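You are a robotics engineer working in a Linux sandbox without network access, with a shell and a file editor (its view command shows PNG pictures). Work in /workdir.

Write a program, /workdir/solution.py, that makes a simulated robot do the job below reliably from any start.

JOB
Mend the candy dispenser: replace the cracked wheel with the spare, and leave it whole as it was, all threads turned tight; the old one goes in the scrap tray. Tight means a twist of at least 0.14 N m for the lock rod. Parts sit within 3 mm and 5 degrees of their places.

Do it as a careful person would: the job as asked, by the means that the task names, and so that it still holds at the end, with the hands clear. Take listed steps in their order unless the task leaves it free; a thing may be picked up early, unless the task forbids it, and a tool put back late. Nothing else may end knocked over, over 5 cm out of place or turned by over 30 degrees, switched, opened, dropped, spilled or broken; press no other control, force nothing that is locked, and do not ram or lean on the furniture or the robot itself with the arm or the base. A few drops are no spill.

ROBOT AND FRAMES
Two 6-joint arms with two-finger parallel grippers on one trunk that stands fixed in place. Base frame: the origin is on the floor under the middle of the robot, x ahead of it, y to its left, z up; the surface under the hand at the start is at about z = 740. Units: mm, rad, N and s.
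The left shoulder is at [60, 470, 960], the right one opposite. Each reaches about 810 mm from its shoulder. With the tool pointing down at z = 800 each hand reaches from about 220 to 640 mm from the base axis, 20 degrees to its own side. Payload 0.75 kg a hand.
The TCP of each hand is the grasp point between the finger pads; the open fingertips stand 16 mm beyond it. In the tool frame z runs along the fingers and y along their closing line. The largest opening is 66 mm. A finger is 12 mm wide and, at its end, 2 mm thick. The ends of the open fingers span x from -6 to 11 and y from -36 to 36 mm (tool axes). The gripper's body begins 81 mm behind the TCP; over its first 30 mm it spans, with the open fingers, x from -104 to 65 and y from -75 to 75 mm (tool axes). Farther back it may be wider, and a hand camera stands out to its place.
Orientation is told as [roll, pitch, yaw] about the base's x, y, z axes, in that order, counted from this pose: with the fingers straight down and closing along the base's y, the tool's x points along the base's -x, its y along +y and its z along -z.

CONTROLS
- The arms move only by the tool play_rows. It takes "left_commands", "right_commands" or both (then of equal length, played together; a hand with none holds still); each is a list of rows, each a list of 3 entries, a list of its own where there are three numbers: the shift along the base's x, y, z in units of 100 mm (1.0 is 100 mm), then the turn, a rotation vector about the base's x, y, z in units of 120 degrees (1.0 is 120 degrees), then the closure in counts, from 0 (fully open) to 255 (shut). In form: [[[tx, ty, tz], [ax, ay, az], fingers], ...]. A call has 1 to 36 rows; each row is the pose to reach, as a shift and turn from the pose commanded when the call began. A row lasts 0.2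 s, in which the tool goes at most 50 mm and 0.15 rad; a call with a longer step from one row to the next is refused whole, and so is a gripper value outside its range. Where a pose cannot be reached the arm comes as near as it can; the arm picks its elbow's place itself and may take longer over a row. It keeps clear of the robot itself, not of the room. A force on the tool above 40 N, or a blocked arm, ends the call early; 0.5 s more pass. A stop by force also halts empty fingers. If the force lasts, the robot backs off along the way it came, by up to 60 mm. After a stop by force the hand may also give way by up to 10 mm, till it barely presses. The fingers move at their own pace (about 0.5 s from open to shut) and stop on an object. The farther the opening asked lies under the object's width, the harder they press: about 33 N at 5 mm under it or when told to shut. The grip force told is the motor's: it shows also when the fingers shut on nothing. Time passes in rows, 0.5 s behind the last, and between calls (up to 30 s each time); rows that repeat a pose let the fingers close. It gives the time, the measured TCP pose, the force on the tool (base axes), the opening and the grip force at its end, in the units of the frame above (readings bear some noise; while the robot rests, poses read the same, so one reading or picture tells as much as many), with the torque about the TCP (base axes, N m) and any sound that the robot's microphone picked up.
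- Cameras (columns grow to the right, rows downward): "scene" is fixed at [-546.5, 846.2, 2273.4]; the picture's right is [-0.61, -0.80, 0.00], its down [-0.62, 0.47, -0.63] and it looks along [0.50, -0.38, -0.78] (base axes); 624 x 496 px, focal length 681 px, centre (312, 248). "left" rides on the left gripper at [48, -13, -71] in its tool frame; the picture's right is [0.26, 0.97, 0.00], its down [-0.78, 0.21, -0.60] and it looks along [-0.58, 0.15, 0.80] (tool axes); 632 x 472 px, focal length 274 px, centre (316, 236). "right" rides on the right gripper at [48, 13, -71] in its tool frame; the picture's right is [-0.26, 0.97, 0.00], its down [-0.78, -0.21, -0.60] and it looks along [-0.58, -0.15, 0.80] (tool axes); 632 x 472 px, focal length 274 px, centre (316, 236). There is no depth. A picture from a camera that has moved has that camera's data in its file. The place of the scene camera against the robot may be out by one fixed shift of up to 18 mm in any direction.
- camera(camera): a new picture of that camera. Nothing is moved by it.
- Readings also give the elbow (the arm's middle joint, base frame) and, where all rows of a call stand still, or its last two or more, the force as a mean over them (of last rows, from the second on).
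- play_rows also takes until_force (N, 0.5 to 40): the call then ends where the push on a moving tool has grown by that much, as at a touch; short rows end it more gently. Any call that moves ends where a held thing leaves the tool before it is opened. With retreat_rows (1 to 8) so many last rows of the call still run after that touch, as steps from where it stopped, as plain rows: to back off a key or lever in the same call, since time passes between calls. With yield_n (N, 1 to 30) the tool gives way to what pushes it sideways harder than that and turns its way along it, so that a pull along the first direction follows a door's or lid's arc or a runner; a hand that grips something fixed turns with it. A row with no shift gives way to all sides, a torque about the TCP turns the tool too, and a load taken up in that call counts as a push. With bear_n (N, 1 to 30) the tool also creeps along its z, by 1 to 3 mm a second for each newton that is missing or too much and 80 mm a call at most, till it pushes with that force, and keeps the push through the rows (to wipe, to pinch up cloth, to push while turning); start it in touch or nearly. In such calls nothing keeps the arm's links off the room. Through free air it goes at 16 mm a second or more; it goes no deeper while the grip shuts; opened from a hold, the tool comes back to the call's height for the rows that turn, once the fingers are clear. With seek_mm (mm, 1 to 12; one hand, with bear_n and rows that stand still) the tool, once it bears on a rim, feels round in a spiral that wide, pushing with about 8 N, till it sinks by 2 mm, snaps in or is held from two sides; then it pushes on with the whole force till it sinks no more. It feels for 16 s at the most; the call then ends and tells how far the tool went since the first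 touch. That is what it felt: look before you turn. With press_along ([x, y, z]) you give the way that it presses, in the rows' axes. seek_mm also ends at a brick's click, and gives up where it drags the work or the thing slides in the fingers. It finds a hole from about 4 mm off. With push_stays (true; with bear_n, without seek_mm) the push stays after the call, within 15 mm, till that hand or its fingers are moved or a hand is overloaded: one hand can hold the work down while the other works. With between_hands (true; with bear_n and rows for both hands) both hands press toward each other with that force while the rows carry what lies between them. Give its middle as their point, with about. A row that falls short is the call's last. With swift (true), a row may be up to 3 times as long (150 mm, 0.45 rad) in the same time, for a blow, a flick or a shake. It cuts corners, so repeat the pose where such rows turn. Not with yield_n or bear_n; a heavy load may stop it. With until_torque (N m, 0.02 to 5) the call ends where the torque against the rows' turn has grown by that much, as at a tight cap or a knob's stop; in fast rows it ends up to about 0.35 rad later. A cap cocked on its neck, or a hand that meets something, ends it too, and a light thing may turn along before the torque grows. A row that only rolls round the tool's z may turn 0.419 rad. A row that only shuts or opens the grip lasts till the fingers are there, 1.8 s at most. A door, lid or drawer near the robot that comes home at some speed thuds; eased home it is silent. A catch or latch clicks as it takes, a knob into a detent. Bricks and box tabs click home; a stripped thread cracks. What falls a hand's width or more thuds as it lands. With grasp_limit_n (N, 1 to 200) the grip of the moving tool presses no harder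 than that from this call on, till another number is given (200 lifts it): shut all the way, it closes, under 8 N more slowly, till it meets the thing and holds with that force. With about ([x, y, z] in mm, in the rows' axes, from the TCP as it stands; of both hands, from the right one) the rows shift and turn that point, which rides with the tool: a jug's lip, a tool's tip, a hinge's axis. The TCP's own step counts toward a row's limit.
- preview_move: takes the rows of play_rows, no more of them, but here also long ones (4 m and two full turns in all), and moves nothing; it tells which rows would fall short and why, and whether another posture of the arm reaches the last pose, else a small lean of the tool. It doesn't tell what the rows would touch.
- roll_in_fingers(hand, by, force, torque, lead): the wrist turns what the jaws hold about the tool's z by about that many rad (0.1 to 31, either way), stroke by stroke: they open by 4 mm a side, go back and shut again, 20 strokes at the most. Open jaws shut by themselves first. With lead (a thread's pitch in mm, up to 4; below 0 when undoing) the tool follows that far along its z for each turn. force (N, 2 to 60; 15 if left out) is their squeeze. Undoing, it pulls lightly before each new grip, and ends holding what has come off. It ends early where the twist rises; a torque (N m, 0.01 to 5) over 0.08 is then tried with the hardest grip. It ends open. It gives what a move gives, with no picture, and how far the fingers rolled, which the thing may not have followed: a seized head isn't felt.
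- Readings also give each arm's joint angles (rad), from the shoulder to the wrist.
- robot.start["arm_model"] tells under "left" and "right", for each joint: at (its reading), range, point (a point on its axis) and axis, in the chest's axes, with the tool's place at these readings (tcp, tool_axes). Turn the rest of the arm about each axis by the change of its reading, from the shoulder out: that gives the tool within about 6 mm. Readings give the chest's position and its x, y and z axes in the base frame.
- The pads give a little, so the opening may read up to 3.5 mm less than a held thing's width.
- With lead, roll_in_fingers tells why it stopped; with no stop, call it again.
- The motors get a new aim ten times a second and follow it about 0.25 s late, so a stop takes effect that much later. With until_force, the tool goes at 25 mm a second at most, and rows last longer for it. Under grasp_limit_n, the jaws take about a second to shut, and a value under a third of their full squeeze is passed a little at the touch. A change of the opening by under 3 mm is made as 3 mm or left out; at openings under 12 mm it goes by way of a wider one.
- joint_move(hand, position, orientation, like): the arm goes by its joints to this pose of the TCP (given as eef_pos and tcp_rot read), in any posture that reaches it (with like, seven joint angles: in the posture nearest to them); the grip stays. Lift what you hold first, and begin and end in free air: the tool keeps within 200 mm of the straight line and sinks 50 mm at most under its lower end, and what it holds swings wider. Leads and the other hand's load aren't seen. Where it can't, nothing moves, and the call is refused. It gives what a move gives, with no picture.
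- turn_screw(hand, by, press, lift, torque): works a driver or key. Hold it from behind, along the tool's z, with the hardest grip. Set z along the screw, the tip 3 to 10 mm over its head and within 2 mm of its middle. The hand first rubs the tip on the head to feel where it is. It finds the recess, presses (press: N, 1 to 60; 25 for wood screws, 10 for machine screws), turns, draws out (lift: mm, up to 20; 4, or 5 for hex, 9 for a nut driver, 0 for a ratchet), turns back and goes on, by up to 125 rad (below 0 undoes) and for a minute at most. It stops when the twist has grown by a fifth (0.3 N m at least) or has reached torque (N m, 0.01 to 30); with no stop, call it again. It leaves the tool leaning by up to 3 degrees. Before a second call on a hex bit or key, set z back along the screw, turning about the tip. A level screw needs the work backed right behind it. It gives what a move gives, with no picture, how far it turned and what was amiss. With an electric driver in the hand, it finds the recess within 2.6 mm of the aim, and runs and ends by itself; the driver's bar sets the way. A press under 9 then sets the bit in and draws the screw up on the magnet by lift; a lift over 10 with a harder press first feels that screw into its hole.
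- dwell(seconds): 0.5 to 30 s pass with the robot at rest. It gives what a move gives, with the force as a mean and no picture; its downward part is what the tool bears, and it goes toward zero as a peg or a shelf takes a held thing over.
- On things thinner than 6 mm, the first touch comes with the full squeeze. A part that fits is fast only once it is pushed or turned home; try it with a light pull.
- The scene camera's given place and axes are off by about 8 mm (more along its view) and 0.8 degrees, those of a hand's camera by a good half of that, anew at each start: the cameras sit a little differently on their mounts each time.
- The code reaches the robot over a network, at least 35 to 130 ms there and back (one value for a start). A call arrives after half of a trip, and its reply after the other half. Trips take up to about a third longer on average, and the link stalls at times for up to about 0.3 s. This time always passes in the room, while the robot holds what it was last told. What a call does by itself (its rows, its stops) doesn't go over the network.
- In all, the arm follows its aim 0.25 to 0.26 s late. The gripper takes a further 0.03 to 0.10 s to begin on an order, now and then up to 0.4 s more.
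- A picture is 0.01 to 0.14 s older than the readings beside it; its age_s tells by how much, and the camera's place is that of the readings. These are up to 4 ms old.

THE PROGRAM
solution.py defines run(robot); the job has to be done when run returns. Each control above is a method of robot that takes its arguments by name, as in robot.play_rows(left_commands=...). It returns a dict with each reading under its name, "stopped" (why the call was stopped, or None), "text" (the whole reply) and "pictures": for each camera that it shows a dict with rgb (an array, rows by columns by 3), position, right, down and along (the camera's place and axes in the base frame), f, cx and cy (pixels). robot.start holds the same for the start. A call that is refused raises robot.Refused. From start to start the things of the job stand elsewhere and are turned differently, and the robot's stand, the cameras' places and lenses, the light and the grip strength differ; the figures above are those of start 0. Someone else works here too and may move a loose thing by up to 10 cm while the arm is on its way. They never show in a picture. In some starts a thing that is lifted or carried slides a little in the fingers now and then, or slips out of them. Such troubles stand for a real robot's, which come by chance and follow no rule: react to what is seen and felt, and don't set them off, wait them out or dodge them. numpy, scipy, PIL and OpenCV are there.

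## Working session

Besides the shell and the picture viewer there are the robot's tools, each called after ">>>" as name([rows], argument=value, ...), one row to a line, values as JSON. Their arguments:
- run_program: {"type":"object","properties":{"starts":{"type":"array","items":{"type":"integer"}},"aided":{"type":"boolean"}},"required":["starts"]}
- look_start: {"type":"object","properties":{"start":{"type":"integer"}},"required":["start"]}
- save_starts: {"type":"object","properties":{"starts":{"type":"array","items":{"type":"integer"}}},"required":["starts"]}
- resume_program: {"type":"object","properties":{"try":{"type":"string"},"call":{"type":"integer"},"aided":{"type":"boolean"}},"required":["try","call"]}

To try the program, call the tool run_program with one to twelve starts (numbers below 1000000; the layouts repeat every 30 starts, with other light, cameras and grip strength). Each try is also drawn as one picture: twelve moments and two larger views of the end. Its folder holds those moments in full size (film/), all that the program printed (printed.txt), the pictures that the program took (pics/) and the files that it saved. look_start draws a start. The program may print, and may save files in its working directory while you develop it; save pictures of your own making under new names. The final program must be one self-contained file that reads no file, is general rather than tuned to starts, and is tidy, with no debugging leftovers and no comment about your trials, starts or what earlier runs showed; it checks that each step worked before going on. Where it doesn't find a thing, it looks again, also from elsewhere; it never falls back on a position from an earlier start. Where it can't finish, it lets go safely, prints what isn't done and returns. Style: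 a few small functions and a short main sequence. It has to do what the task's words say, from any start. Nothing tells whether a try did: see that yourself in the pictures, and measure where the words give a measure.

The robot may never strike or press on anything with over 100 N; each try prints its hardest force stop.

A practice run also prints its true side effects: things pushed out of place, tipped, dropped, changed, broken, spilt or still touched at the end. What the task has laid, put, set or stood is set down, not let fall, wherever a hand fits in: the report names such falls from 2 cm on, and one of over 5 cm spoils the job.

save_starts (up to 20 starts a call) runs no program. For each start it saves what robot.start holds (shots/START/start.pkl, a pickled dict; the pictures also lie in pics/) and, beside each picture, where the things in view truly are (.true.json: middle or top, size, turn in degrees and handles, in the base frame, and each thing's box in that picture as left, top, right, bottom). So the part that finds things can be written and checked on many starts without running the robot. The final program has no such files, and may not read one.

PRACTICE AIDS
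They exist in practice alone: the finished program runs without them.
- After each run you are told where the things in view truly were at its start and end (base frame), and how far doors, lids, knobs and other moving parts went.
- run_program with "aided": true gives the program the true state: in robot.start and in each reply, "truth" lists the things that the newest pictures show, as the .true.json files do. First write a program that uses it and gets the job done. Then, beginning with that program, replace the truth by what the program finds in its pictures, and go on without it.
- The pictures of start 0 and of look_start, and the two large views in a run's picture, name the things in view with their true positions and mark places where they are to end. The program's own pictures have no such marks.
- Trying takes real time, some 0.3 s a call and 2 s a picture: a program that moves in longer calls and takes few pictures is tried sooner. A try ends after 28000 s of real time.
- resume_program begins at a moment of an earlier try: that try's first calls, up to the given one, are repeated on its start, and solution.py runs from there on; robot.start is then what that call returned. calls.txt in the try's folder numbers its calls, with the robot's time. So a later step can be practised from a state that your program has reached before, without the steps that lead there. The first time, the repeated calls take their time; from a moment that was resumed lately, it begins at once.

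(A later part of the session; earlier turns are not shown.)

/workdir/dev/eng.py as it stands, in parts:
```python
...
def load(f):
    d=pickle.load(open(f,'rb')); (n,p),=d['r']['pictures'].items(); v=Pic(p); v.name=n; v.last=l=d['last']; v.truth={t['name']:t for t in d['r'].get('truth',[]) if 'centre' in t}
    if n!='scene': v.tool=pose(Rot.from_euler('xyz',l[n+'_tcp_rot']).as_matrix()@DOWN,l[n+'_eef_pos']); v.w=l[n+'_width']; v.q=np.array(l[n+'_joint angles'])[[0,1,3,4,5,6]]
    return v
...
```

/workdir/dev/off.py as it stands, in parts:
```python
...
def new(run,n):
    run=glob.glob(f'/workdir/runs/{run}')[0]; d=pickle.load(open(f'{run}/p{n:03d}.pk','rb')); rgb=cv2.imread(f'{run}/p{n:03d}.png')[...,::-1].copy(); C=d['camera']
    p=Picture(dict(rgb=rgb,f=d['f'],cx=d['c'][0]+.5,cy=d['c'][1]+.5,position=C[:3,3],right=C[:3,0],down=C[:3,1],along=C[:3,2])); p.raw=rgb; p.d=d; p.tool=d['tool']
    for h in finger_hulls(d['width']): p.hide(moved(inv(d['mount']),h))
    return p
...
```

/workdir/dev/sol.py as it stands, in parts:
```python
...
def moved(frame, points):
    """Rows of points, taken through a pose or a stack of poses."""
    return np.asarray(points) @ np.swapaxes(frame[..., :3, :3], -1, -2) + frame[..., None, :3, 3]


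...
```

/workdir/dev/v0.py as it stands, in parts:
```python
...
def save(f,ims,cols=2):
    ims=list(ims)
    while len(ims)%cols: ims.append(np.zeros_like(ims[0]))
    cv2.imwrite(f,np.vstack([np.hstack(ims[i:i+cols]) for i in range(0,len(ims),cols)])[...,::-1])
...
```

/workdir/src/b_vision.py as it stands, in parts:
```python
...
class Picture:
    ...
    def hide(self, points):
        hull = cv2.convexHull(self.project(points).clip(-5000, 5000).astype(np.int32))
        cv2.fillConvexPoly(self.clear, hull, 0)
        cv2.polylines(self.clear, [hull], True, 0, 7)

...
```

```bash
cd /workdir; cat src/f_*.py
```

```text
# ---------------------------------------------------------------- the bench

CELL, HIGH = 10, 1070
CELLS = np.stack(np.meshgrid(np.arange(0, 900, CELL), np.arange(-900, 900, CELL), TABLE,
                             indexing="ij"), -1)[:, :, 0]
LOOKOUTS = [(230, 470), (420, 440), (420, 200), (230, 160), (230, 470)]
UNDERSIDE = np.array([(x, y, -81) for x in (-104, -50, 10, 65) for y in (-75, -25, 25, 75)]
                     + [(x, y, z) for x, z in ((65, -56), (85, -76), (3, 17)) for y in (-30, 0, 30)])


class Bench:
    """The two arms, the things between them and the room that these leave."""

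    def __init__(self, robot):
        self.arms = [Arm(robot, "left"), Arm(robot, "right")]
        self.lid = Part("lid", [LID], 55, 100, 172, 6, (0, 0, 23), 36.7, hang=54, floor=172)
        self.globe = Part("globe", [GLOBE, SEATED_GLOBE], 63, 84, 94, 10, (0, 50.3, 78.5), 3.2, floor=94)
        self.disc = Part("brush disc", [disc_shape(GREY), disc_shape(BRIGHT)], 46, 18, 94, 30, (0, 0, 11), 21.3, floor=94)
        self.cracked = Part("cracked wheel", [wheel_shape(BROWN), wheel_shape(BRIGHT)], 39, 22, 70, 54, (0, 0, 15), 21.3, floor=70)
        self.spare = Part("spare wheel", [wheel_shape(WHITE)], 39, 22, 70, 54, (0, 0, 15), 21.3)
        self.base = Part("dispenser", [BASE], 75, 124)
        self.tray = Part("scrap tray", [TRAY], 90, 26)
        self.parts = [self.lid, self.globe, self.disc, self.cracked, self.spare, self.base, self.tray]
        self.others = np.zeros(CELLS.shape[:2])     # how high other things may stand on each cell
        self.busy = None                            # the arm that is away from its rest
        for arm in self.arms:
            arm.jump(self.lookouts(arm)[0])

    def lookouts(self, arm):
        return [pose((x, y * np.sign(arm.shoulder[1]), HIGH)) @ DOWN for x, y in LOOKOUTS]

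    def nearest_arm(self, where):
        return min(self.arms, key=lambda arm: norm(where[:3, 3] - arm.shoulder))

    @property
    def worker(self):
        return self.nearest_arm(self.base.pose)

    @property
    def marker(self):
        """The plainest part that the dispenser shows from above."""
        return next((part for part in (self.lid, self.disc) if part.seated), self.base)

    def standing(self):
        """Each thing that is known to stand somewhere, with each cell's distance from its side."""
        for part in self.parts:
            where = self.base if part.seated else part
            if where.sighting and all(part is not arm.held for arm in self.arms):
                yield part, norm((CELLS - where.pose[:3, 3])[..., :2], axis=-1) - part.radius

    def survey(self, sought):
        """Look the table over from above: find things, and map what stands in the way."""
        pictures, found = [], set()
        for arm in self.arms[::-1]:
            for lookout in self.lookouts(arm)[1:]:
                self.travel(arm, lookout)
                pictures.append(look_at_held(arm))
                found |= {part for part in sought if self.look(pictures[-1], part, lookout, 400)}
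        self.others = np.full(CELLS.shape[:2], 275.0)
        for picture in pictures:
            table = bare_table(picture, CELLS[22:60, 55:150])
            for height in range(0, 275, 25):
                seen = sample(table, picture.project(moved(inv(picture.camera) @ up(height), CELLS)))
                self.others[(seen > .5) & (self.others > height)] = height
        self.others = ndimage.median_filter(self.others, 3)
        for _, distance in self.standing():
            self.others[distance < 25] = 0
        self.others[CELLS[..., 0] < 160] = 100      # the robot's own plate
        return found

    def heights(self, without=None):
        heights = self.others
        for part, distance in self.standing():
            if part is not without:
                top = part.floor + part.top - part.hang * part.seated
                heights = np.maximum(heights, top * (distance < 0))
        return heights

    def overlap(self, tools, points, without=None):
        """How deep, in all, points that ride on the tool dip into what stands on the table."""
        heights, at = ndimage.maximum_filter(self.heights(without), 3), moved(tools, points)
        cells = np.clip(np.rint((at - CELLS[0, 0])[..., :2] / CELL), 0, np.subtract(heights.shape, 1)).astype(int)
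        top = heights[cells[..., 0], cells[..., 1]]
        return (np.clip(TABLE + top + 12 - at[..., 2], 0, 30) * (top > 0)).sum(-1)

    def effort(self, arm, tools, part):
        """How awkward it is for an arm to hold a part at each of these tool poses."""
        effort, within = np.full(tools.shape[:-2], np.inf), arm.reaches(tools)
        _, _, elbow, roll, _, twist = arm.joints_for(tools[within]).T
        effort[within] = (twist ** 2 + 4 * roll ** 2 + 10 * np.maximum(.6 - elbow, 0)
                          + 20 * (1 + tools[within][:, 2, 2]) + self.overlap(tools[within], UNDERSIDE, part) / 5)
        return effort

    def travel(self, arm, goal):
        """Take a hand to a pose in free air: up, across as low as is safe, and down."""
        if self.busy not in (None, arm):
            self.travel(self.busy, self.lookouts(self.busy)[0])
        self.busy, start, points, part = arm, arm.tool, UNDERSIDE, arm.held
        if norm((goal - start)[:3] * (100, 100, 100, 1)) < 8:
            return
        if part:
            below = np.r_[ring(part.radius, 0, PLAIN, 12)["at"], [(0, 0, -part.hang)]]
            points = np.r_[points, moved(part.sighting[2], below)]
        for height in np.r_[max(start[2, 3], goal[2, 3]):HIGH:10, HIGH]:
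            first, last = (up(height - end[2, 3]) @ end for end in (start, goal))
            across = arm.swing(first, last)
            if not self.overlap(across, points).any():
                break
        arm.follow(straight(start, first, 20) * bool(height > start[2, 3] + 1) + list(across)
                   + straight(last, goal, 20) * bool(height > goal[2, 3] + 1))

    def look(self, picture, part, near=None, span=130):
        """Find a thing in a picture; a part in the dispenser is sought where that stands."""
        if not part.seated and part is not self.base:
            return look_for(picture, part, part.upright if near is None else part.over(near), span)
        marker = self.marker
        if not look_for(picture, marker, marker.over(self.base.upright if near is None else near), span):
            return False
        self.base.note(picture.arm, marker.upright @ up(-marker.floor))
        if part in (marker, self.base):
            return True
        guess = best_turn(picture, part.shape, part.over(self.base.upright))
        share, found = fit(picture, part.shape, guess, .7, 1, .005, (5, 3, 2, 2))
        part.note(picture.arm, found)
        return share > .5

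    def locate(self, arm, part):
        """Bring the camera over a thing and find it, if need be by looking everywhere."""
        for _ in range(3):
            x, y, _ = (self.base if part.seated else part).pose[:3, 3]
            over = arm.facing((x, y, TABLE + min(part.floor + part.top / 2 + 120, 290)))
            view = over @ pose((-25, 0, 0))
            if arm.held:
                side = np.sign((inv(over) @ arm.tool)[1, 3])
                view = view @ pose((0, side * (2 * arm.held.radius + part.radius - 15), 110 * (arm.held is self.lid)))
            self.travel(arm, view @ DOWN)
            if not arm.held and arm.closure:
                arm.jaws(OPEN)
            if self.look(look_at_held(arm), part):
                if apart(part.pose, over) < 30:
                    return
            elif not self.survey([part]):
                break
        raise Trouble(f"the {part.name} is not to be seen")

    def free_spots(self, part):
        """Places on the table with room for a part, and how cramped each one is."""
        room = ndimage.distance_transform_edt(self.heights(part) == 0)[::2, ::2] * CELL - part.radius
        return CELLS[::2, ::2][room > 20], np.maximum(70 - room[room > 20], 0) / 10
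```

```bash
cd /workdir; cat src/g_*.py; cat dev/wrap.py dev/mk.sh dev/sum.sh dev/lg.sh dev/ed.py
```

```text
# ---------------------------------------------------------------- handling the parts

LEANS = (0, .3, .6)


def plan(bench, arm, part, places, costs=0):
    """The grip and the place that take an arm least effort, or None if it reaches none."""
    upright = part.seated or places[0, 2, 3] > TABLE + 20
    grips = part.grips(LEANS[:1] if upright else LEANS)
    taking = bench.effort(arm, part.pose @ grips, part)
    handy = np.argsort(taking)[:24]
    total = bench.effort(arm, places[:, None] @ grips[handy], part) + taking[handy] + np.c_[costs]
    place, grip = np.unravel_index(total.argmin(), total.shape)
    return (grips[handy[grip]], places[place]) if np.isfinite(total.min()) else None


def table_places(bench, arm, part, handover):
    """Where an arm may set a part down: handy for the other arm, or else out of its way."""
    other, = set(bench.arms) - {arm}
    spots, costs = bench.free_spots(part)
    costs += norm((spots - part.pose[:3, 3])[:, :2], axis=1) / 100
    if handover:
        shared = norm((spots[:, None] - [arm.shoulder, other.shoulder])[..., :2], axis=2).max(1) < 720
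        spots, costs = spots[shared], costs[shared]
        costs += bench.effort(other, pose(spots)[:, None] @ part.grips(LEANS), part).min(1)
    else:
        costs += np.maximum(800 - norm((spots - other.shoulder)[:, :2], axis=1), 0) / 20
    if not len(spots):
        raise Trouble(f"there is no room for the {part.name}")
    best = np.argsort(costs)[:150]
    turns = spin(yaw_of(part.pose) + np.radians(np.arange(-120, 121, 30)))
    return (pose(spots[best])[:, None] @ turns).reshape(-1, 4, 4), np.repeat(costs[best], len(turns))


def pick(bench, arm, part, grip):
    """Grip a part after a last close look, and lift it a little."""
    bench.travel(arm, part.pose @ grip @ part.hover)
    before = part.pose
    if not bench.look(arm.picture(), part, span=20) or apart(part.pose, before) > 15:
        raise Trouble(f"the {part.name} is no longer where it was")
    if part.seated and not part.first_seen:
        part.first_seen = part.sighting
    arm.jaws(part.width + 20)
    descend(arm, part.pose @ grip, 1.5)
    where = part.pose
    arm.jaws(0)
    if abs(arm.width - part.width) > 2.5:
        release(arm, part)
        raise Trouble(f"the fingers missed the {part.name}")
    part.note(arm, where)
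    arm.held = part
    if part.seated and part is bench.lid:
        start = arm.tool
        arm.move(up(15) @ start, stride=8, touching=True)
        if (arm.tool - start)[2, 3] < 8:
            arm.move(start, touching=True)
            release(arm, part)
            raise Trouble("the rod still holds the lid")
    part.floor = 0


def descend(arm, goal, within):
    """Come down to a pose, anew from a little above while the soft joints miss it."""
    if (arm.tool - goal)[2, 3] > 50:
        arm.move(goal @ up(-35), stride=20)
    for _ in range(5):
        arm.move(goal, stride=8)
        if apart(arm.tool, goal) < within:
            return
        arm.move(goal @ up(-15))
    arm.move(goal, stride=8)


def lower(arm, goal, beyond=2):
    """Take the hand straight down; tells whether nothing stopped it on the way."""
    arm.move(up(-beyond) @ goal, stride=6, touching=True)
    return (arm.tool - goal)[2, 3] < 2.5


def release(arm, part):
    part.note(arm, arm.tool @ part.sighting[2] if arm.held else part.pose)
    arm.held = None
    arm.jaws(part.width + 20)
    arm.move(arm.tool @ part.hover)


def set_down(bench, arm, place):
    part = arm.held
    bench.travel(arm, up(30) @ place @ inv(part.sighting[2]))
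    look_at_held(arm)
    lower(arm, place @ inv(part.sighting[2]))
    part.floor = round(place[2, 3] - TABLE)
    release(arm, part)


def set_aside(bench, part, arm=None, handover=False):
    arm = arm or bench.worker
    bench.locate(arm, part)
    way = plan(bench, arm, part, *table_places(bench, arm, part, handover))
    if not way:
        raise Trouble(f"the {part.name} is out of reach")
    pick(bench, arm, part, way[0])
    set_down(bench, arm, way[1])


def fetch(bench, arm, part, places):
    """Take up a part so that it can go to one of some places; the other arm passes it if need be."""
    if not plan(bench, arm, part, places):
        other, = set(bench.arms) - {arm}
        set_aside(bench, part, other, handover=True)
    bench.locate(arm, part)
    way = plan(bench, arm, part, places)
    if not way:
        raise Trouble(f"the {part.name} is out of reach")
    pick(bench, arm, part, way[0])
    return way[1]


def scrap(bench, part):
    arm = bench.nearest_arm(bench.tray.pose)
    if part.seated and arm is not bench.worker:
        set_aside(bench, part, handover=True)
    place = fetch(bench, arm, part, bench.tray.upright @ up(4) @ spin(np.radians(np.arange(0, 360, 15))))
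    bench.locate(arm, bench.tray)
    set_down(bench, arm, pose(bench.tray.upright[:3, 3]) @ up(4) @ spin(yaw_of(place)))


def seat_of(bench, part):
    """Where a part belongs in the dispenser, turned as little as may be from how it lies."""
    turn = yaw_of(pose_of(part.first_seen)) - yaw_of(part.pose)
    period = part.shape.period or 2 * pi
    return (pose(bench.base.upright[:3, 3]) @ up(part.seat)
            @ spin(yaw_of(part.pose) + (turn + period / 2) % period - period / 2))


def enter(bench, arm, place):
    """Bring a held part over the dispenser, line it up by sight and feel that it starts in."""
    part = arm.held
    if part is bench.lid:
        bench.locate(arm, bench.base)
    for _ in range(5):
        bench.travel(arm, pose(bench.base.upright[:3, 3]) @ up(part.seat + part.entry + 18)
                     @ spin(yaw_of(place)) @ inv(part.sighting[2]))
        picture, marker = look_at_held(arm), bench.marker
        if part is not bench.lid:
            share, found = fit(picture, marker.shape, marker.over(bench.base.upright), 3, 1.5, .005)
            if share < .6:
                bench.locate(arm, bench.base)
                continue
            bench.base.note(arm, marker.over(found @ up(marker.shape.middle)) @ up(-marker.floor))
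        goal = seat_of(bench, part) @ inv(part.sighting[2])
        descend(arm, up(part.entry + 3) @ goal, 1)
        if lower(arm, up(max(part.entry - 7, 0)) @ goal):
            return
        arm.move(up(part.entry + 18) @ goal)
    raise Trouble(f"the {part.name} does not go in")


def put_back(bench, part):
    arm = bench.worker
    if part.seated:
        bench.locate(arm, part)
        if sits_home(bench, part):
            return
    started = part.seated and part.shape.period
    turns = spin(np.arange(0, 6.2, part.shape.period or 2 * pi)[:1 if started else None])
    place = fetch(bench, arm, part, seat_of(bench, part) @ turns)
    if not started:
        enter(bench, arm, place)
    lower(arm, seat_of(bench, part) @ inv(part.sighting[2]))
    part.floor = part.seat
    release(arm, part)
    bench.locate(arm, part)
    if not sits_home(bench, part):
        raise Trouble(f"the {part.name} does not sit right")


def sits_home(bench, part):
    off = inv(seat_of(bench, part)) @ part.pose
    return (abs(off[2, 3]) < 2.2 and tilt_of(off) < radians(2)
            and (not part.shape.period or abs(yaw_of(off)) < radians(2)))


def recover(bench, trouble):
    """After a mishap, get the hand empty and clear, and find out where its part has got to."""
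    arm = bench.busy
    part = arm.held
    if part and "left the tool" not in str(trouble):
        arm.move(up(20) @ arm.tool)
        part.note(arm, arm.tool @ part.sighting[2])
        places, costs = table_places(bench, arm, part, False)
        set_down(bench, arm, places[np.argmin(costs + bench.effort(arm, places @ inv(part.sighting[2]), part))])
        return
    if part:
        release(arm, part)
    else:
        arm.jaws(min(arm.width + 20, OPEN))
        arm.move(arm.tool @ up(-40))
    arm.jump(arm.drawn_in(up(max(960 - arm.tool[2, 3], 10)) @ arm.tool))
    if part and apart(part.pose, bench.base.pose) < 15:
        part.floor = part.seat
        arm.jaws(OPEN)
        if not bench.look(arm.picture(), part):
            part.floor = 0


def persist(step, bench, *parts):
    """Do a step, anew after each mishap."""
    trouble = None
    for _ in range(6):
        try:
            if trouble:
                recover(bench, trouble)
            return step(bench, *parts)
        except Trouble as mishap:
            trouble = mishap
    raise trouble


# ---------------------------------------------------------------- the lock rod

STROKE = 1.5 * pi               # what the wrist turns the knob by in one grip
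LEAD = 1 / (2 * pi)             # how far the rod sinks for each rad
KNOB_WIDTH = 30.5
TIGHT = .4                      # N m, with the wrist's own friction; the dispenser turns along at .7


def knob_rise(bench):
    """Look at the knob from close by: how far it stands above the lid, and its pose."""
    arm = bench.worker
    bench.locate(arm, bench.lid)
    bench.travel(arm, arm.facing(bench.lid.upright[:3, 3]) @ up(85) @ DOWN)
    picture = arm.picture()
    bench.look(picture, bench.lid, span=20)
    top = bench.lid.pose @ up(28)
    share, knob = max((fit(picture, KNOB, top @ up(rise) @ spin(turn), .3, 2, .005)
                       for rise in (0, 3, 6) for turn in (0, pi / 8)), key=itemgetter(0))
    if share < WELL_SEEN:
        raise Trouble("the knob is not to be seen")
    return (knob - top)[2, 3], knob


def reach_for(arm, knob):
    """Set the open fingers beside two flats of the knob."""
    flats = (yaw_of(knob) - yaw_of(arm.tool)) % (pi / 4) - pi / 8
    descend(arm, pose(knob[:3, 3]) @ up(21) @ spin(yaw_of(arm.tool) + pi + flats) @ DOWN, 1.3)
    arm.jaws(KNOB_WIDTH + 18)


def grip_knob(arm, angle):
    """Wind the wrist back by whole flats, to make room for a turn, and grip the knob."""
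    arm.twist(round((-angle / 2 - arm.joints[5]) / (pi / 4)) * pi / 4)
    arm.jaws(0, relax=False)
    if abs(arm.width - KNOB_WIDTH) > 3:
        raise Trouble("the fingers missed the knob")


def stroke(arm, angle, **options):
    grip_knob(arm, angle)
    stopped = arm.twist(angle, sink=angle * LEAD, **options)
    arm.jaws(KNOB_WIDTH + 18, relax=False)
    return stopped


def feeling_stroke(arm):
    """Turn the knob on slowly, and by small steps where it goes hard; tells whether it got tight."""
    grip_knob(arm, STROKE)
    while arm.joints[5] < STROKE / 2 - .2 and arm.torque < TIGHT:
        if arm.torque < .15:
            arm.twist(min(STROKE / 2 - arm.joints[5], 2.6), stride=.08, until_torque=.18)
        arm.twist(.04)
    tight = arm.torque >= TIGHT
    arm.jaws(KNOB_WIDTH + 18, relax=False)
    return tight


def take_off_lid(bench):
    """Undo the rod till it stands loose in the lid, and set the two aside."""
    arm = bench.worker
    if bench.lid.seated:
        rise, knob = knob_rise(bench)
        reach_for(arm, knob)
        for _ in range(max(round((6.8 - rise) / (STROKE * LEAD)), 3)):
            stroke(arm, -STROKE)
        arm.move(up(35) @ arm.tool)
    set_aside(bench, bench.lid)


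def tighten_rod(bench):
    arm = bench.worker
    rise, knob = knob_rise(bench)
    reach_for(arm, knob)
    for _ in range(min(int((rise - 1) / (STROKE * LEAD)), 6)):
        if stroke(arm, STROKE, until_torque=.3):
            break
    tight = any(feeling_stroke(arm) for _ in range(5))
    arm.move(up(35) @ arm.tool)
    if not tight or knob_rise(bench)[0] > 2.5:
        raise Trouble("the rod does not get tight")


def run(robot):
    bench = Bench(robot)
    bench.survey([bench.lid, bench.spare, bench.tray])
    persist(take_off_lid, bench)
    for part in bench.globe, bench.disc:
        persist(set_aside, bench, part)
    persist(scrap, bench, bench.cracked)
    bench.spare.first_seen = bench.cracked.first_seen
    for part in bench.spare, bench.disc, bench.globe, bench.lid:
        persist(put_back, bench, part)
    persist(tighten_rod, bench)
    bench.travel(bench.busy, bench.lookouts(bench.busy)[0])


# ==== DEBUG WRAPPER (development only) ====
import pickle as _pk, time as _tm, traceback as _tb, functools as _ft, sys as _sys
np.set_printoptions(precision=1, suppress=True, linewidth=200)
_S = dict(n=0, clock=0, depth=0, pic=-1, truth={}, quiet=0)
_L = open('log.txt', 'w')
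def _say(*a): print(f"{_S['n']:3d} {_S['clock']:6.1f}", ' ' * _S['depth'], *a, file=_L, flush=True)
def _f(W): return f'{W[:3,3]}{np.degrees(W[:2,2])}y{np.degrees(yaw_of(W if W[2,2]>0 else W@DOWN)):.1f}'
def _r(x):
    if isinstance(x, np.ndarray): return _f(x) if x.shape == (4, 4) else f'<{len(x)}>' if x.size > 8 else str(x)
    if isinstance(x, (tuple, list, set)): return '(' + ' '.join(_r(v) for v in x) + ')' if len(x) < 5 else f'<{len(x)}>'
    if isinstance(x, float): return f'{x:.2f}'
    if isinstance(x, Shape): return next((k for k, v in globals().items() if v is x), ('DISC_' if x.period > 6 else 'WHEEL_') + next(k for k in 'RED BROWN WHITE GREY BRIGHT GLASS YELLOW PLAIN'.split() if (globals()[k] == x.outline['tint'][0]).all() or k == 'PLAIN'))
    if isinstance(x, (Bench, Picture)): return ''
    return getattr(x, 'name', getattr(x, '__name__', str(x)))
class _Robot:
    def __init__(s, r): s.r = r; s.start = r.start; s.Refused = r.Refused
    def __getattr__(s, k):
        if k.startswith('__'): raise AttributeError(k)
        def call(**kw):
            rep = getattr(s.r, k)(**kw); _S['n'] += 1; _S['clock'] = rep.get('clock', _S['clock'])
            if rep.get('stopped'): _say('STOPPED', rep['stopped'])
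            for key in rep:
                if 'sound' in key or 'hear' in key: _say('SOUND', rep[key])
            for t in rep.get('truth', []) or []:
                if 'centre' in t:
                    v = np.r_[t['centre'], t['yaw'], t['tilt']]; o = _S['truth'].get(t['name'])
                    if o is None or np.abs(o - v).max() > .5: _say('TRUE', t['name'], v)
                    _S['truth'][t['name']] = v
            return rep
        return call
def _trace(owner, name, after=None, head=True):
    g = globals() if owner is None else None
    fn = g.get(name) if g else getattr(owner, name, None)
    if fn is None: return
    @_ft.wraps(fn)
    def w(*a, **k):
        if head: _say(name, *[_r(x) for x in a], k or ''); _S['depth'] += 1
        try: out = fn(*a, **k)
        except Trouble as e:
            if not hasattr(e, 'said'): e.said = 1; _say('TROUBLE', e)
            raise
        finally: _S['depth'] -= head
        if after: after(out, *a, **k)
        elif out is not None: _say(name, '->', _r(out))
        return out
    if g: g[name] = w
    else: setattr(owner, name, w)
def _pic(p, arm):
    _S['pic'] += 1; p.n = _S['pic']
    cv2.imwrite(f'p{p.n:03d}.png', p.raw[..., ::-1])
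    _pk.dump(dict(camera=p.camera, tool=arm.tool, mount=arm.mount, width=arm.width, f=p.focal, c=p.centre, arm=arm.name, joints=arm.joints, error=arm.error, truth=dict(_S['truth'])), open(f'p{p.n:03d}.pk', 'wb'))
    _say(f'PIC {p.n}', arm.name, _f(arm.tool), 'err', np.degrees(arm.error[1:6]), f'{arm.error[6]:.1f}')
def _fit(out, p, sh, g, *a, **k):
    _pk.dump((getattr(p, 'n', -1), _r(sh), inv(p.camera) @ g, inv(p.camera) @ out[1], out[0], a), open('fits.pk', 'ab'))
    if out[0] > .45 or _sys._getframe(2).f_code.co_name != 'look_for': _say(' fit', _r(sh), _r(out), 'd', (out[1] - g)[:3, 3], 'c%.2f' % p.contrast(inv(p.camera) @ out[1], sh.outline, sh.gap))
_trace(Picture, '__init__', lambda o, p, d, *a: setattr(p, 'raw', d['rgb']), False)
_trace(Arm, 'picture', _pic, False)
_trace(None, 'fit', _fit, False)
_trace(Arm, 'follow', lambda o, a, path, touching=False: _say('go', len(path), _f(a.tool), 'miss', (a.tool - path[-1])[:3, 3]), False)
_trace(Arm, 'jaws', lambda o, a, w, **k: _say('jaws', w, a.width, _f(a.tool)), False)
_trace(Arm, 'twist', lambda o, a, ang, *b, **k: _say(f'twist {ang:.2f} at {a.joints[5]:.3f} mz {a.torque} w {a.width}', _f(a.tool)), False)
for _n in 'survey locate'.split(): _trace(Bench, _n)
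for _n in 'plan pick set_down set_aside fetch scrap put_back knob_rise take_off_lid tighten_rod recover enter sits_home snug turn_over stand_up'.split(): _trace(None, _n)
_run = run
def run(robot):
    t = _tm.process_time()
    try: _run(_Robot(robot))
    except Exception: _say(_tb.format_exc()); print(_tb.format_exc().splitlines()[-1])
    _say('END cpu', _tm.process_time() - t)
#!/bin/bash
cd /workdir; cat src/[a-z]_*.py > solution.py; [ "$1" = final ] || cat dev/wrap.py >> solution.py; python3 -m py_compile solution.py && wc -l solution.py
#!/bin/bash
for r in /workdir/runs/$1_start*; do echo "== $(basename $r) $(date -r $r/p000.png +%H:%M)-$(date -r $r/log.txt +%H:%M) $(tail -1 $r/log.txt)"; grep -E "TROUBLE|STOPPED|SOUND" $r/log.txt | sed 's/  */ /g; s/TROUBLE //' | cut -c1-70 | head -${2:-12} | tr '\n' ';'; echo; done
#!/bin/bash
# lg.sh run from to [exclude-regex]
awk -v a=$2 -v b=$3 '$1+0>=a && $1+0<=b' /workdir/runs/$1/log.txt | grep -Ev "${4:-^$}" | sed 's/candy dispenser //; s/  */ /g; s/\[ /[/g' | cut -c1-150
def sub(f,a,b):
    f='/workdir/src/'+f if '/' not in f else f
    s=open(f).read(); assert s.count(a)==1,(f,a,s.count(a)); open(f,'w').write(s.replace(a,b))
def between(f,a,b,new):
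    f='/workdir/src/'+f if '/' not in f else f
    s=open(f).read(); assert s.count(a)==1,(f,a,s.count(a)); i=s.index(a); j=s.index(b,i+1) if b else len(s); open(f,'w').write(s[:i]+new+s[j:])
```

```bash
cd /workdir; ls runs | tail -12; ls runs/030_start4 | head -80 | tr '\n' ' '; cat dev/off.py dev/show.py dev/held.py
```

```text
029_start4
030_start13
030_start4
031_start4
032_start0
032_start1
032_start16
032_start2
032_start29
032_start3
032_start5
032_start8
calls.txt film film.png fits.pk log.txt p000.pk p000.png p001.pk p001.png p002.pk p002.png p003.pk p003.png p004.pk p004.png p005.pk p005.png p006.pk p006.png p007.pk p007.png p008.pk p008.png p009.pk p009.png p010.pk p010.png p011.pk p011.png p012.pk p012.png p013.pk p013.png p014.pk p014.png p015.pk p015.png p016.pk p016.png p017.pk p017.png p018.pk p018.png p019.pk p019.png p020.pk p020.png p021.pk p021.png p022.pk p022.png p023.pk p023.png p024.pk p024.png p025.pk p025.png p026.pk p026.png p027.pk p027.png p028.pk p028.png p029.pk p029.png p030.pk p030.png p031.pk p031.png p032.pk p032.png p033.pk p033.png p034.pk p034.png p035.pk p035.png p036.pk p036.png p037.pk # offline helpers: load the real program from src and old experiment pictures
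import sys,glob,pickle,types,numpy as np,cv2
from v0 import draw,save,truth
np.set_printoptions(precision=2,suppress=True,linewidth=170)
S=types.ModuleType('sol'); sys.modules['sol']=S
src=''.join(open(f).read() for f in sorted(glob.glob('/workdir/src/[a-z]_*.py')))
open('/workdir/dev/sol.py','w').write(src); exec(compile(src,'/workdir/dev/sol.py','exec'),S.__dict__)
from sol import *
def old(f):
    d=pickle.load(open(f+'.pkl','rb')); (n,p),=d['r']['pictures'].items(); pic=Picture(p); tool,mount=pickle.load(open(f+'.T','rb')); pic.given=tool@mount; pic.tool=tool; pic.raw=p['rgb']
    for h in finger_hulls(d['last'][n+'_width']): pic.hide(moved(inv(mount),h))
    pic.truth={t['name'].split()[-1]:t for t in d['r'].get('truth',[]) if 'centre' in t}; return pic
def overlay(pic,items,k=2,crop=None):
    im=cv2.resize(np.uint8(getattr(pic,'raw',pic.rgb)),None,fx=k,fy=k,interpolation=cv2.INTER_CUBIC)
    for (sh,W),col in zip(items,[(0,255,255),(255,0,255),(255,255,0),(0,0,255)]*5):
        T=inv(pic.camera)@W; u=pic.project(moved(T,sh.in_sight(inv(T)[:3,3])['at'])); draw(im,u[pic.shows(u)],col,k)
    if crop:
        sh,W=items[0]; u=(pic.project(moved(inv(pic.camera)@W,sh.edges['at'])).mean(0)*k).astype(int); u=np.clip(u,0,[im.shape[1],im.shape[0]])+crop; im=cv2.copyMakeBorder(im,crop,crop,crop,crop,0); im=im[u[1]-crop:u[1]+crop,u[0]-crop:u[0]+crop]
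    return im
def fmt(W): return f'{W[:3,3]} {np.degrees(W[:2,2]).round(1)} y{np.degrees(yaw_of(W)):.1f}'
def bundle(pics,Ws,model,th,free,spread,iters=4):
    th=dict(th); spread=np.array(spread,float); W0=list(Ws)
    for it in range(iters):
        H=np.eye(len(free))*1e-1; g=np.zeros(len(free)); R=[]; reach=4 if it<2 else 2
        for i,p in enumerate(pics):
            sh=model(th); s,Ws[i]=fit_from(p,sh,W0[i],spread,np.zeros(6),(5,4,reach)); T=inv(p.camera)@Ws[i]; eye=inv(T)[:3,3]; e=sh.in_sight(eye)
            u=p.project(moved(T,e['at'])); t=p.project(moved(T,e['at']+.05*e['along']))-u; n=t[:,::-1]*(1,-1)/norm(t,axis=1)[:,None]
            r,w=p.edges_near(u,n,e['tint'],reach); w=w*p.shows(u)/(1+(r/(reach/3))**2); R.append(r[w>0])
            A=np.array([((p.project(moved(T@pose(x[:3],x[3:]),e['at']))-u)*n).sum(1)/1e-4 for x in 1e-4*np.eye(6)]).T
            B=np.array([((p.project(moved(T,model({**th,k:th[k]+1e-6}).in_sight(eye)['at']))-u)*n).sum(1)/1e-6 for k in free]).T
            Ai=inv((A.T*w)@A+np.diag(spread**-2)); BA=(B.T*w)@A; H+=(B.T*w)@B-BA@Ai@BA.T; g+=B.T@(w*r)
        for k,d in zip(free,np.linalg.solve(H,g)): th[k]+=d
    print({k:f'{th[k]:.2f}+-{s*.4:.2f}' for k,s in zip(free,np.sqrt(np.diag(inv(H))))},'med',np.median(np.abs(np.concatenate(R))).round(2))
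    return th
def new(run,n):
    run=glob.glob(f'/workdir/runs/{run}')[0]; d=pickle.load(open(f'{run}/p{n:03d}.pk','rb')); rgb=cv2.imread(f'{run}/p{n:03d}.png')[...,::-1].copy(); C=d['camera']
    p=Picture(dict(rgb=rgb,f=d['f'],cx=d['c'][0]+.5,cy=d['c'][1]+.5,position=C[:3,3],right=C[:3,0],down=C[:3,1],along=C[:3,2])); p.raw=rgb; p.d=d; p.tool=d['tool']
    for h in finger_hulls(d['width']): p.hide(moved(inv(d['mount']),h))
    return p
def fits(run):
    f=open(f'/workdir/runs/{run}/fits.pk','rb'); out=[]
    while True:
        try: out.append(pickle.load(f))
        except EOFError: return out
def shape_named(n): return S.__dict__[n] if n in S.__dict__ else S.__dict__[n.split('_')[0].lower()+'_shape'](S.__dict__[(n+'_WHITE').split('_')[1]])
def allfits(*pre):
    import os
    for run in sorted(os.listdir('/workdir/runs')):
        if any(run.startswith(a) for a in pre) and os.path.exists(f'/workdir/runs/{run}/fits.pk'):
            for f in fits(run): yield (run,)+f
# show.py run cols n n n : pictures with their best fits
from off import *
run=sys.argv[1]; F=fits(run); ims=[]
for n in map(int,sys.argv[3:]):
    p=new(run,n); best={}
    for m,name,g,w,s,a in F:
        if m==n and s>best.get(name,(.3,))[0]: best[name]=(s,p.camera@w)
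    im=overlay(p,[(shape_named(k),v[1]) for k,v in best.items()],k=1); cv2.putText(im,f'{n} '+' '.join(f'{k} {v[0]:.2f}' for k,v in best.items()),(5,465),0,.5,(255,255,0)); ims.append(cv2.resize(im,(632,472)))
save('/workdir/m.png',ims,int(sys.argv[2]))
from off import *
import os
for run in sorted(os.listdir('/workdir/runs')):
    if not any(run.startswith(a) for a in sys.argv[1:]) or not os.path.exists(f'/workdir/runs/{run}/fits.pk'): continue
    out=[]
    for m,name,g,w,s,a in fits(run):
        if a==(3,3,.05) and name[:4] in ('DISC','WHEE'):
            d=pickle.load(open(f'/workdir/runs/{run}/p{m:03d}.pk','rb'))
            y=[np.degrees(yaw_of(inv(d['mount']@x)@DOWN)) for x in (g,w)]
            out.append(f'{name[0]}{name.split("_")[1][0]}:{y[0]:.1f}>{y[1]:.1f}({s:.2f})')
    print(run,' '.join(out[:9]))
```

View /workdir/start0/pics/000_scene.png

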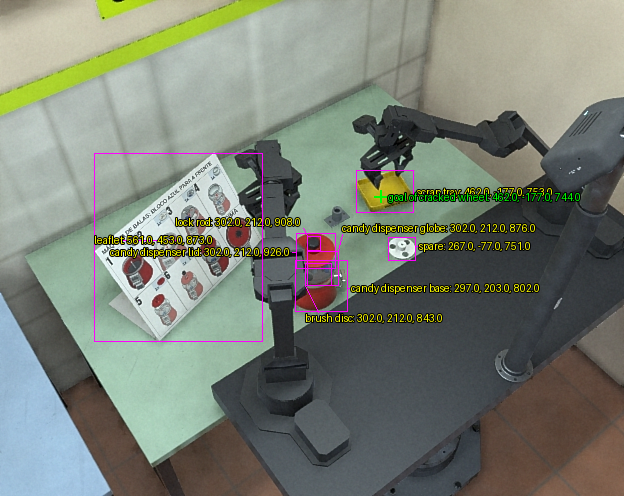

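```bash
cd /workdir/dev; cat > t1.py <<'E'
from off import *
import os
ims=[]
def hulls(width):
    hull = np.array([[-2, 0, 17.5], [8.5, 0, 17.5], [8.5, 2.5, 17.5], [19, 25, -36], [20, 5, -36],
                     [24, 29, -44], [27, 29, -55], [26, 25, -66], [24, 7, -66], [-28, 25, -66], [-28, 7.5, -60]])
    return [(hull + (0, width / 2, 0)) * (1, side, 1) for side in (1, -1)]
for run in ['032_start0','032_start8']:
    got=set()
    for f in sorted(glob.glob(f'/workdir/runs/{run}/p*.pk')):
        d=pickle.load(open(f,'rb')); k=0 if d['width']<6 else 1 if d['width']<25 else 2 if d['width']>60 else 3
        if k in got or k==3: continue
        got.add(k); p=new(run,int(f[-6:-3]))
        p.clear[4:-4,4:-4]=1
        for h in hulls(d['width']): p.hide(moved(inv(d['mount']),h))
        im=p.raw.copy(); cs,_=cv2.findContours(np.uint8(p.clear),cv2.RETR_LIST,cv2.CHAIN_APPROX_NONE); cv2.drawContours(im,cs,-1,(255,0,255),1); ims.append(cv2.resize(im,(632,472)))
save('/workdir/m.png',ims,3)
E
python3 t1.py
```

```text
(no output)
```

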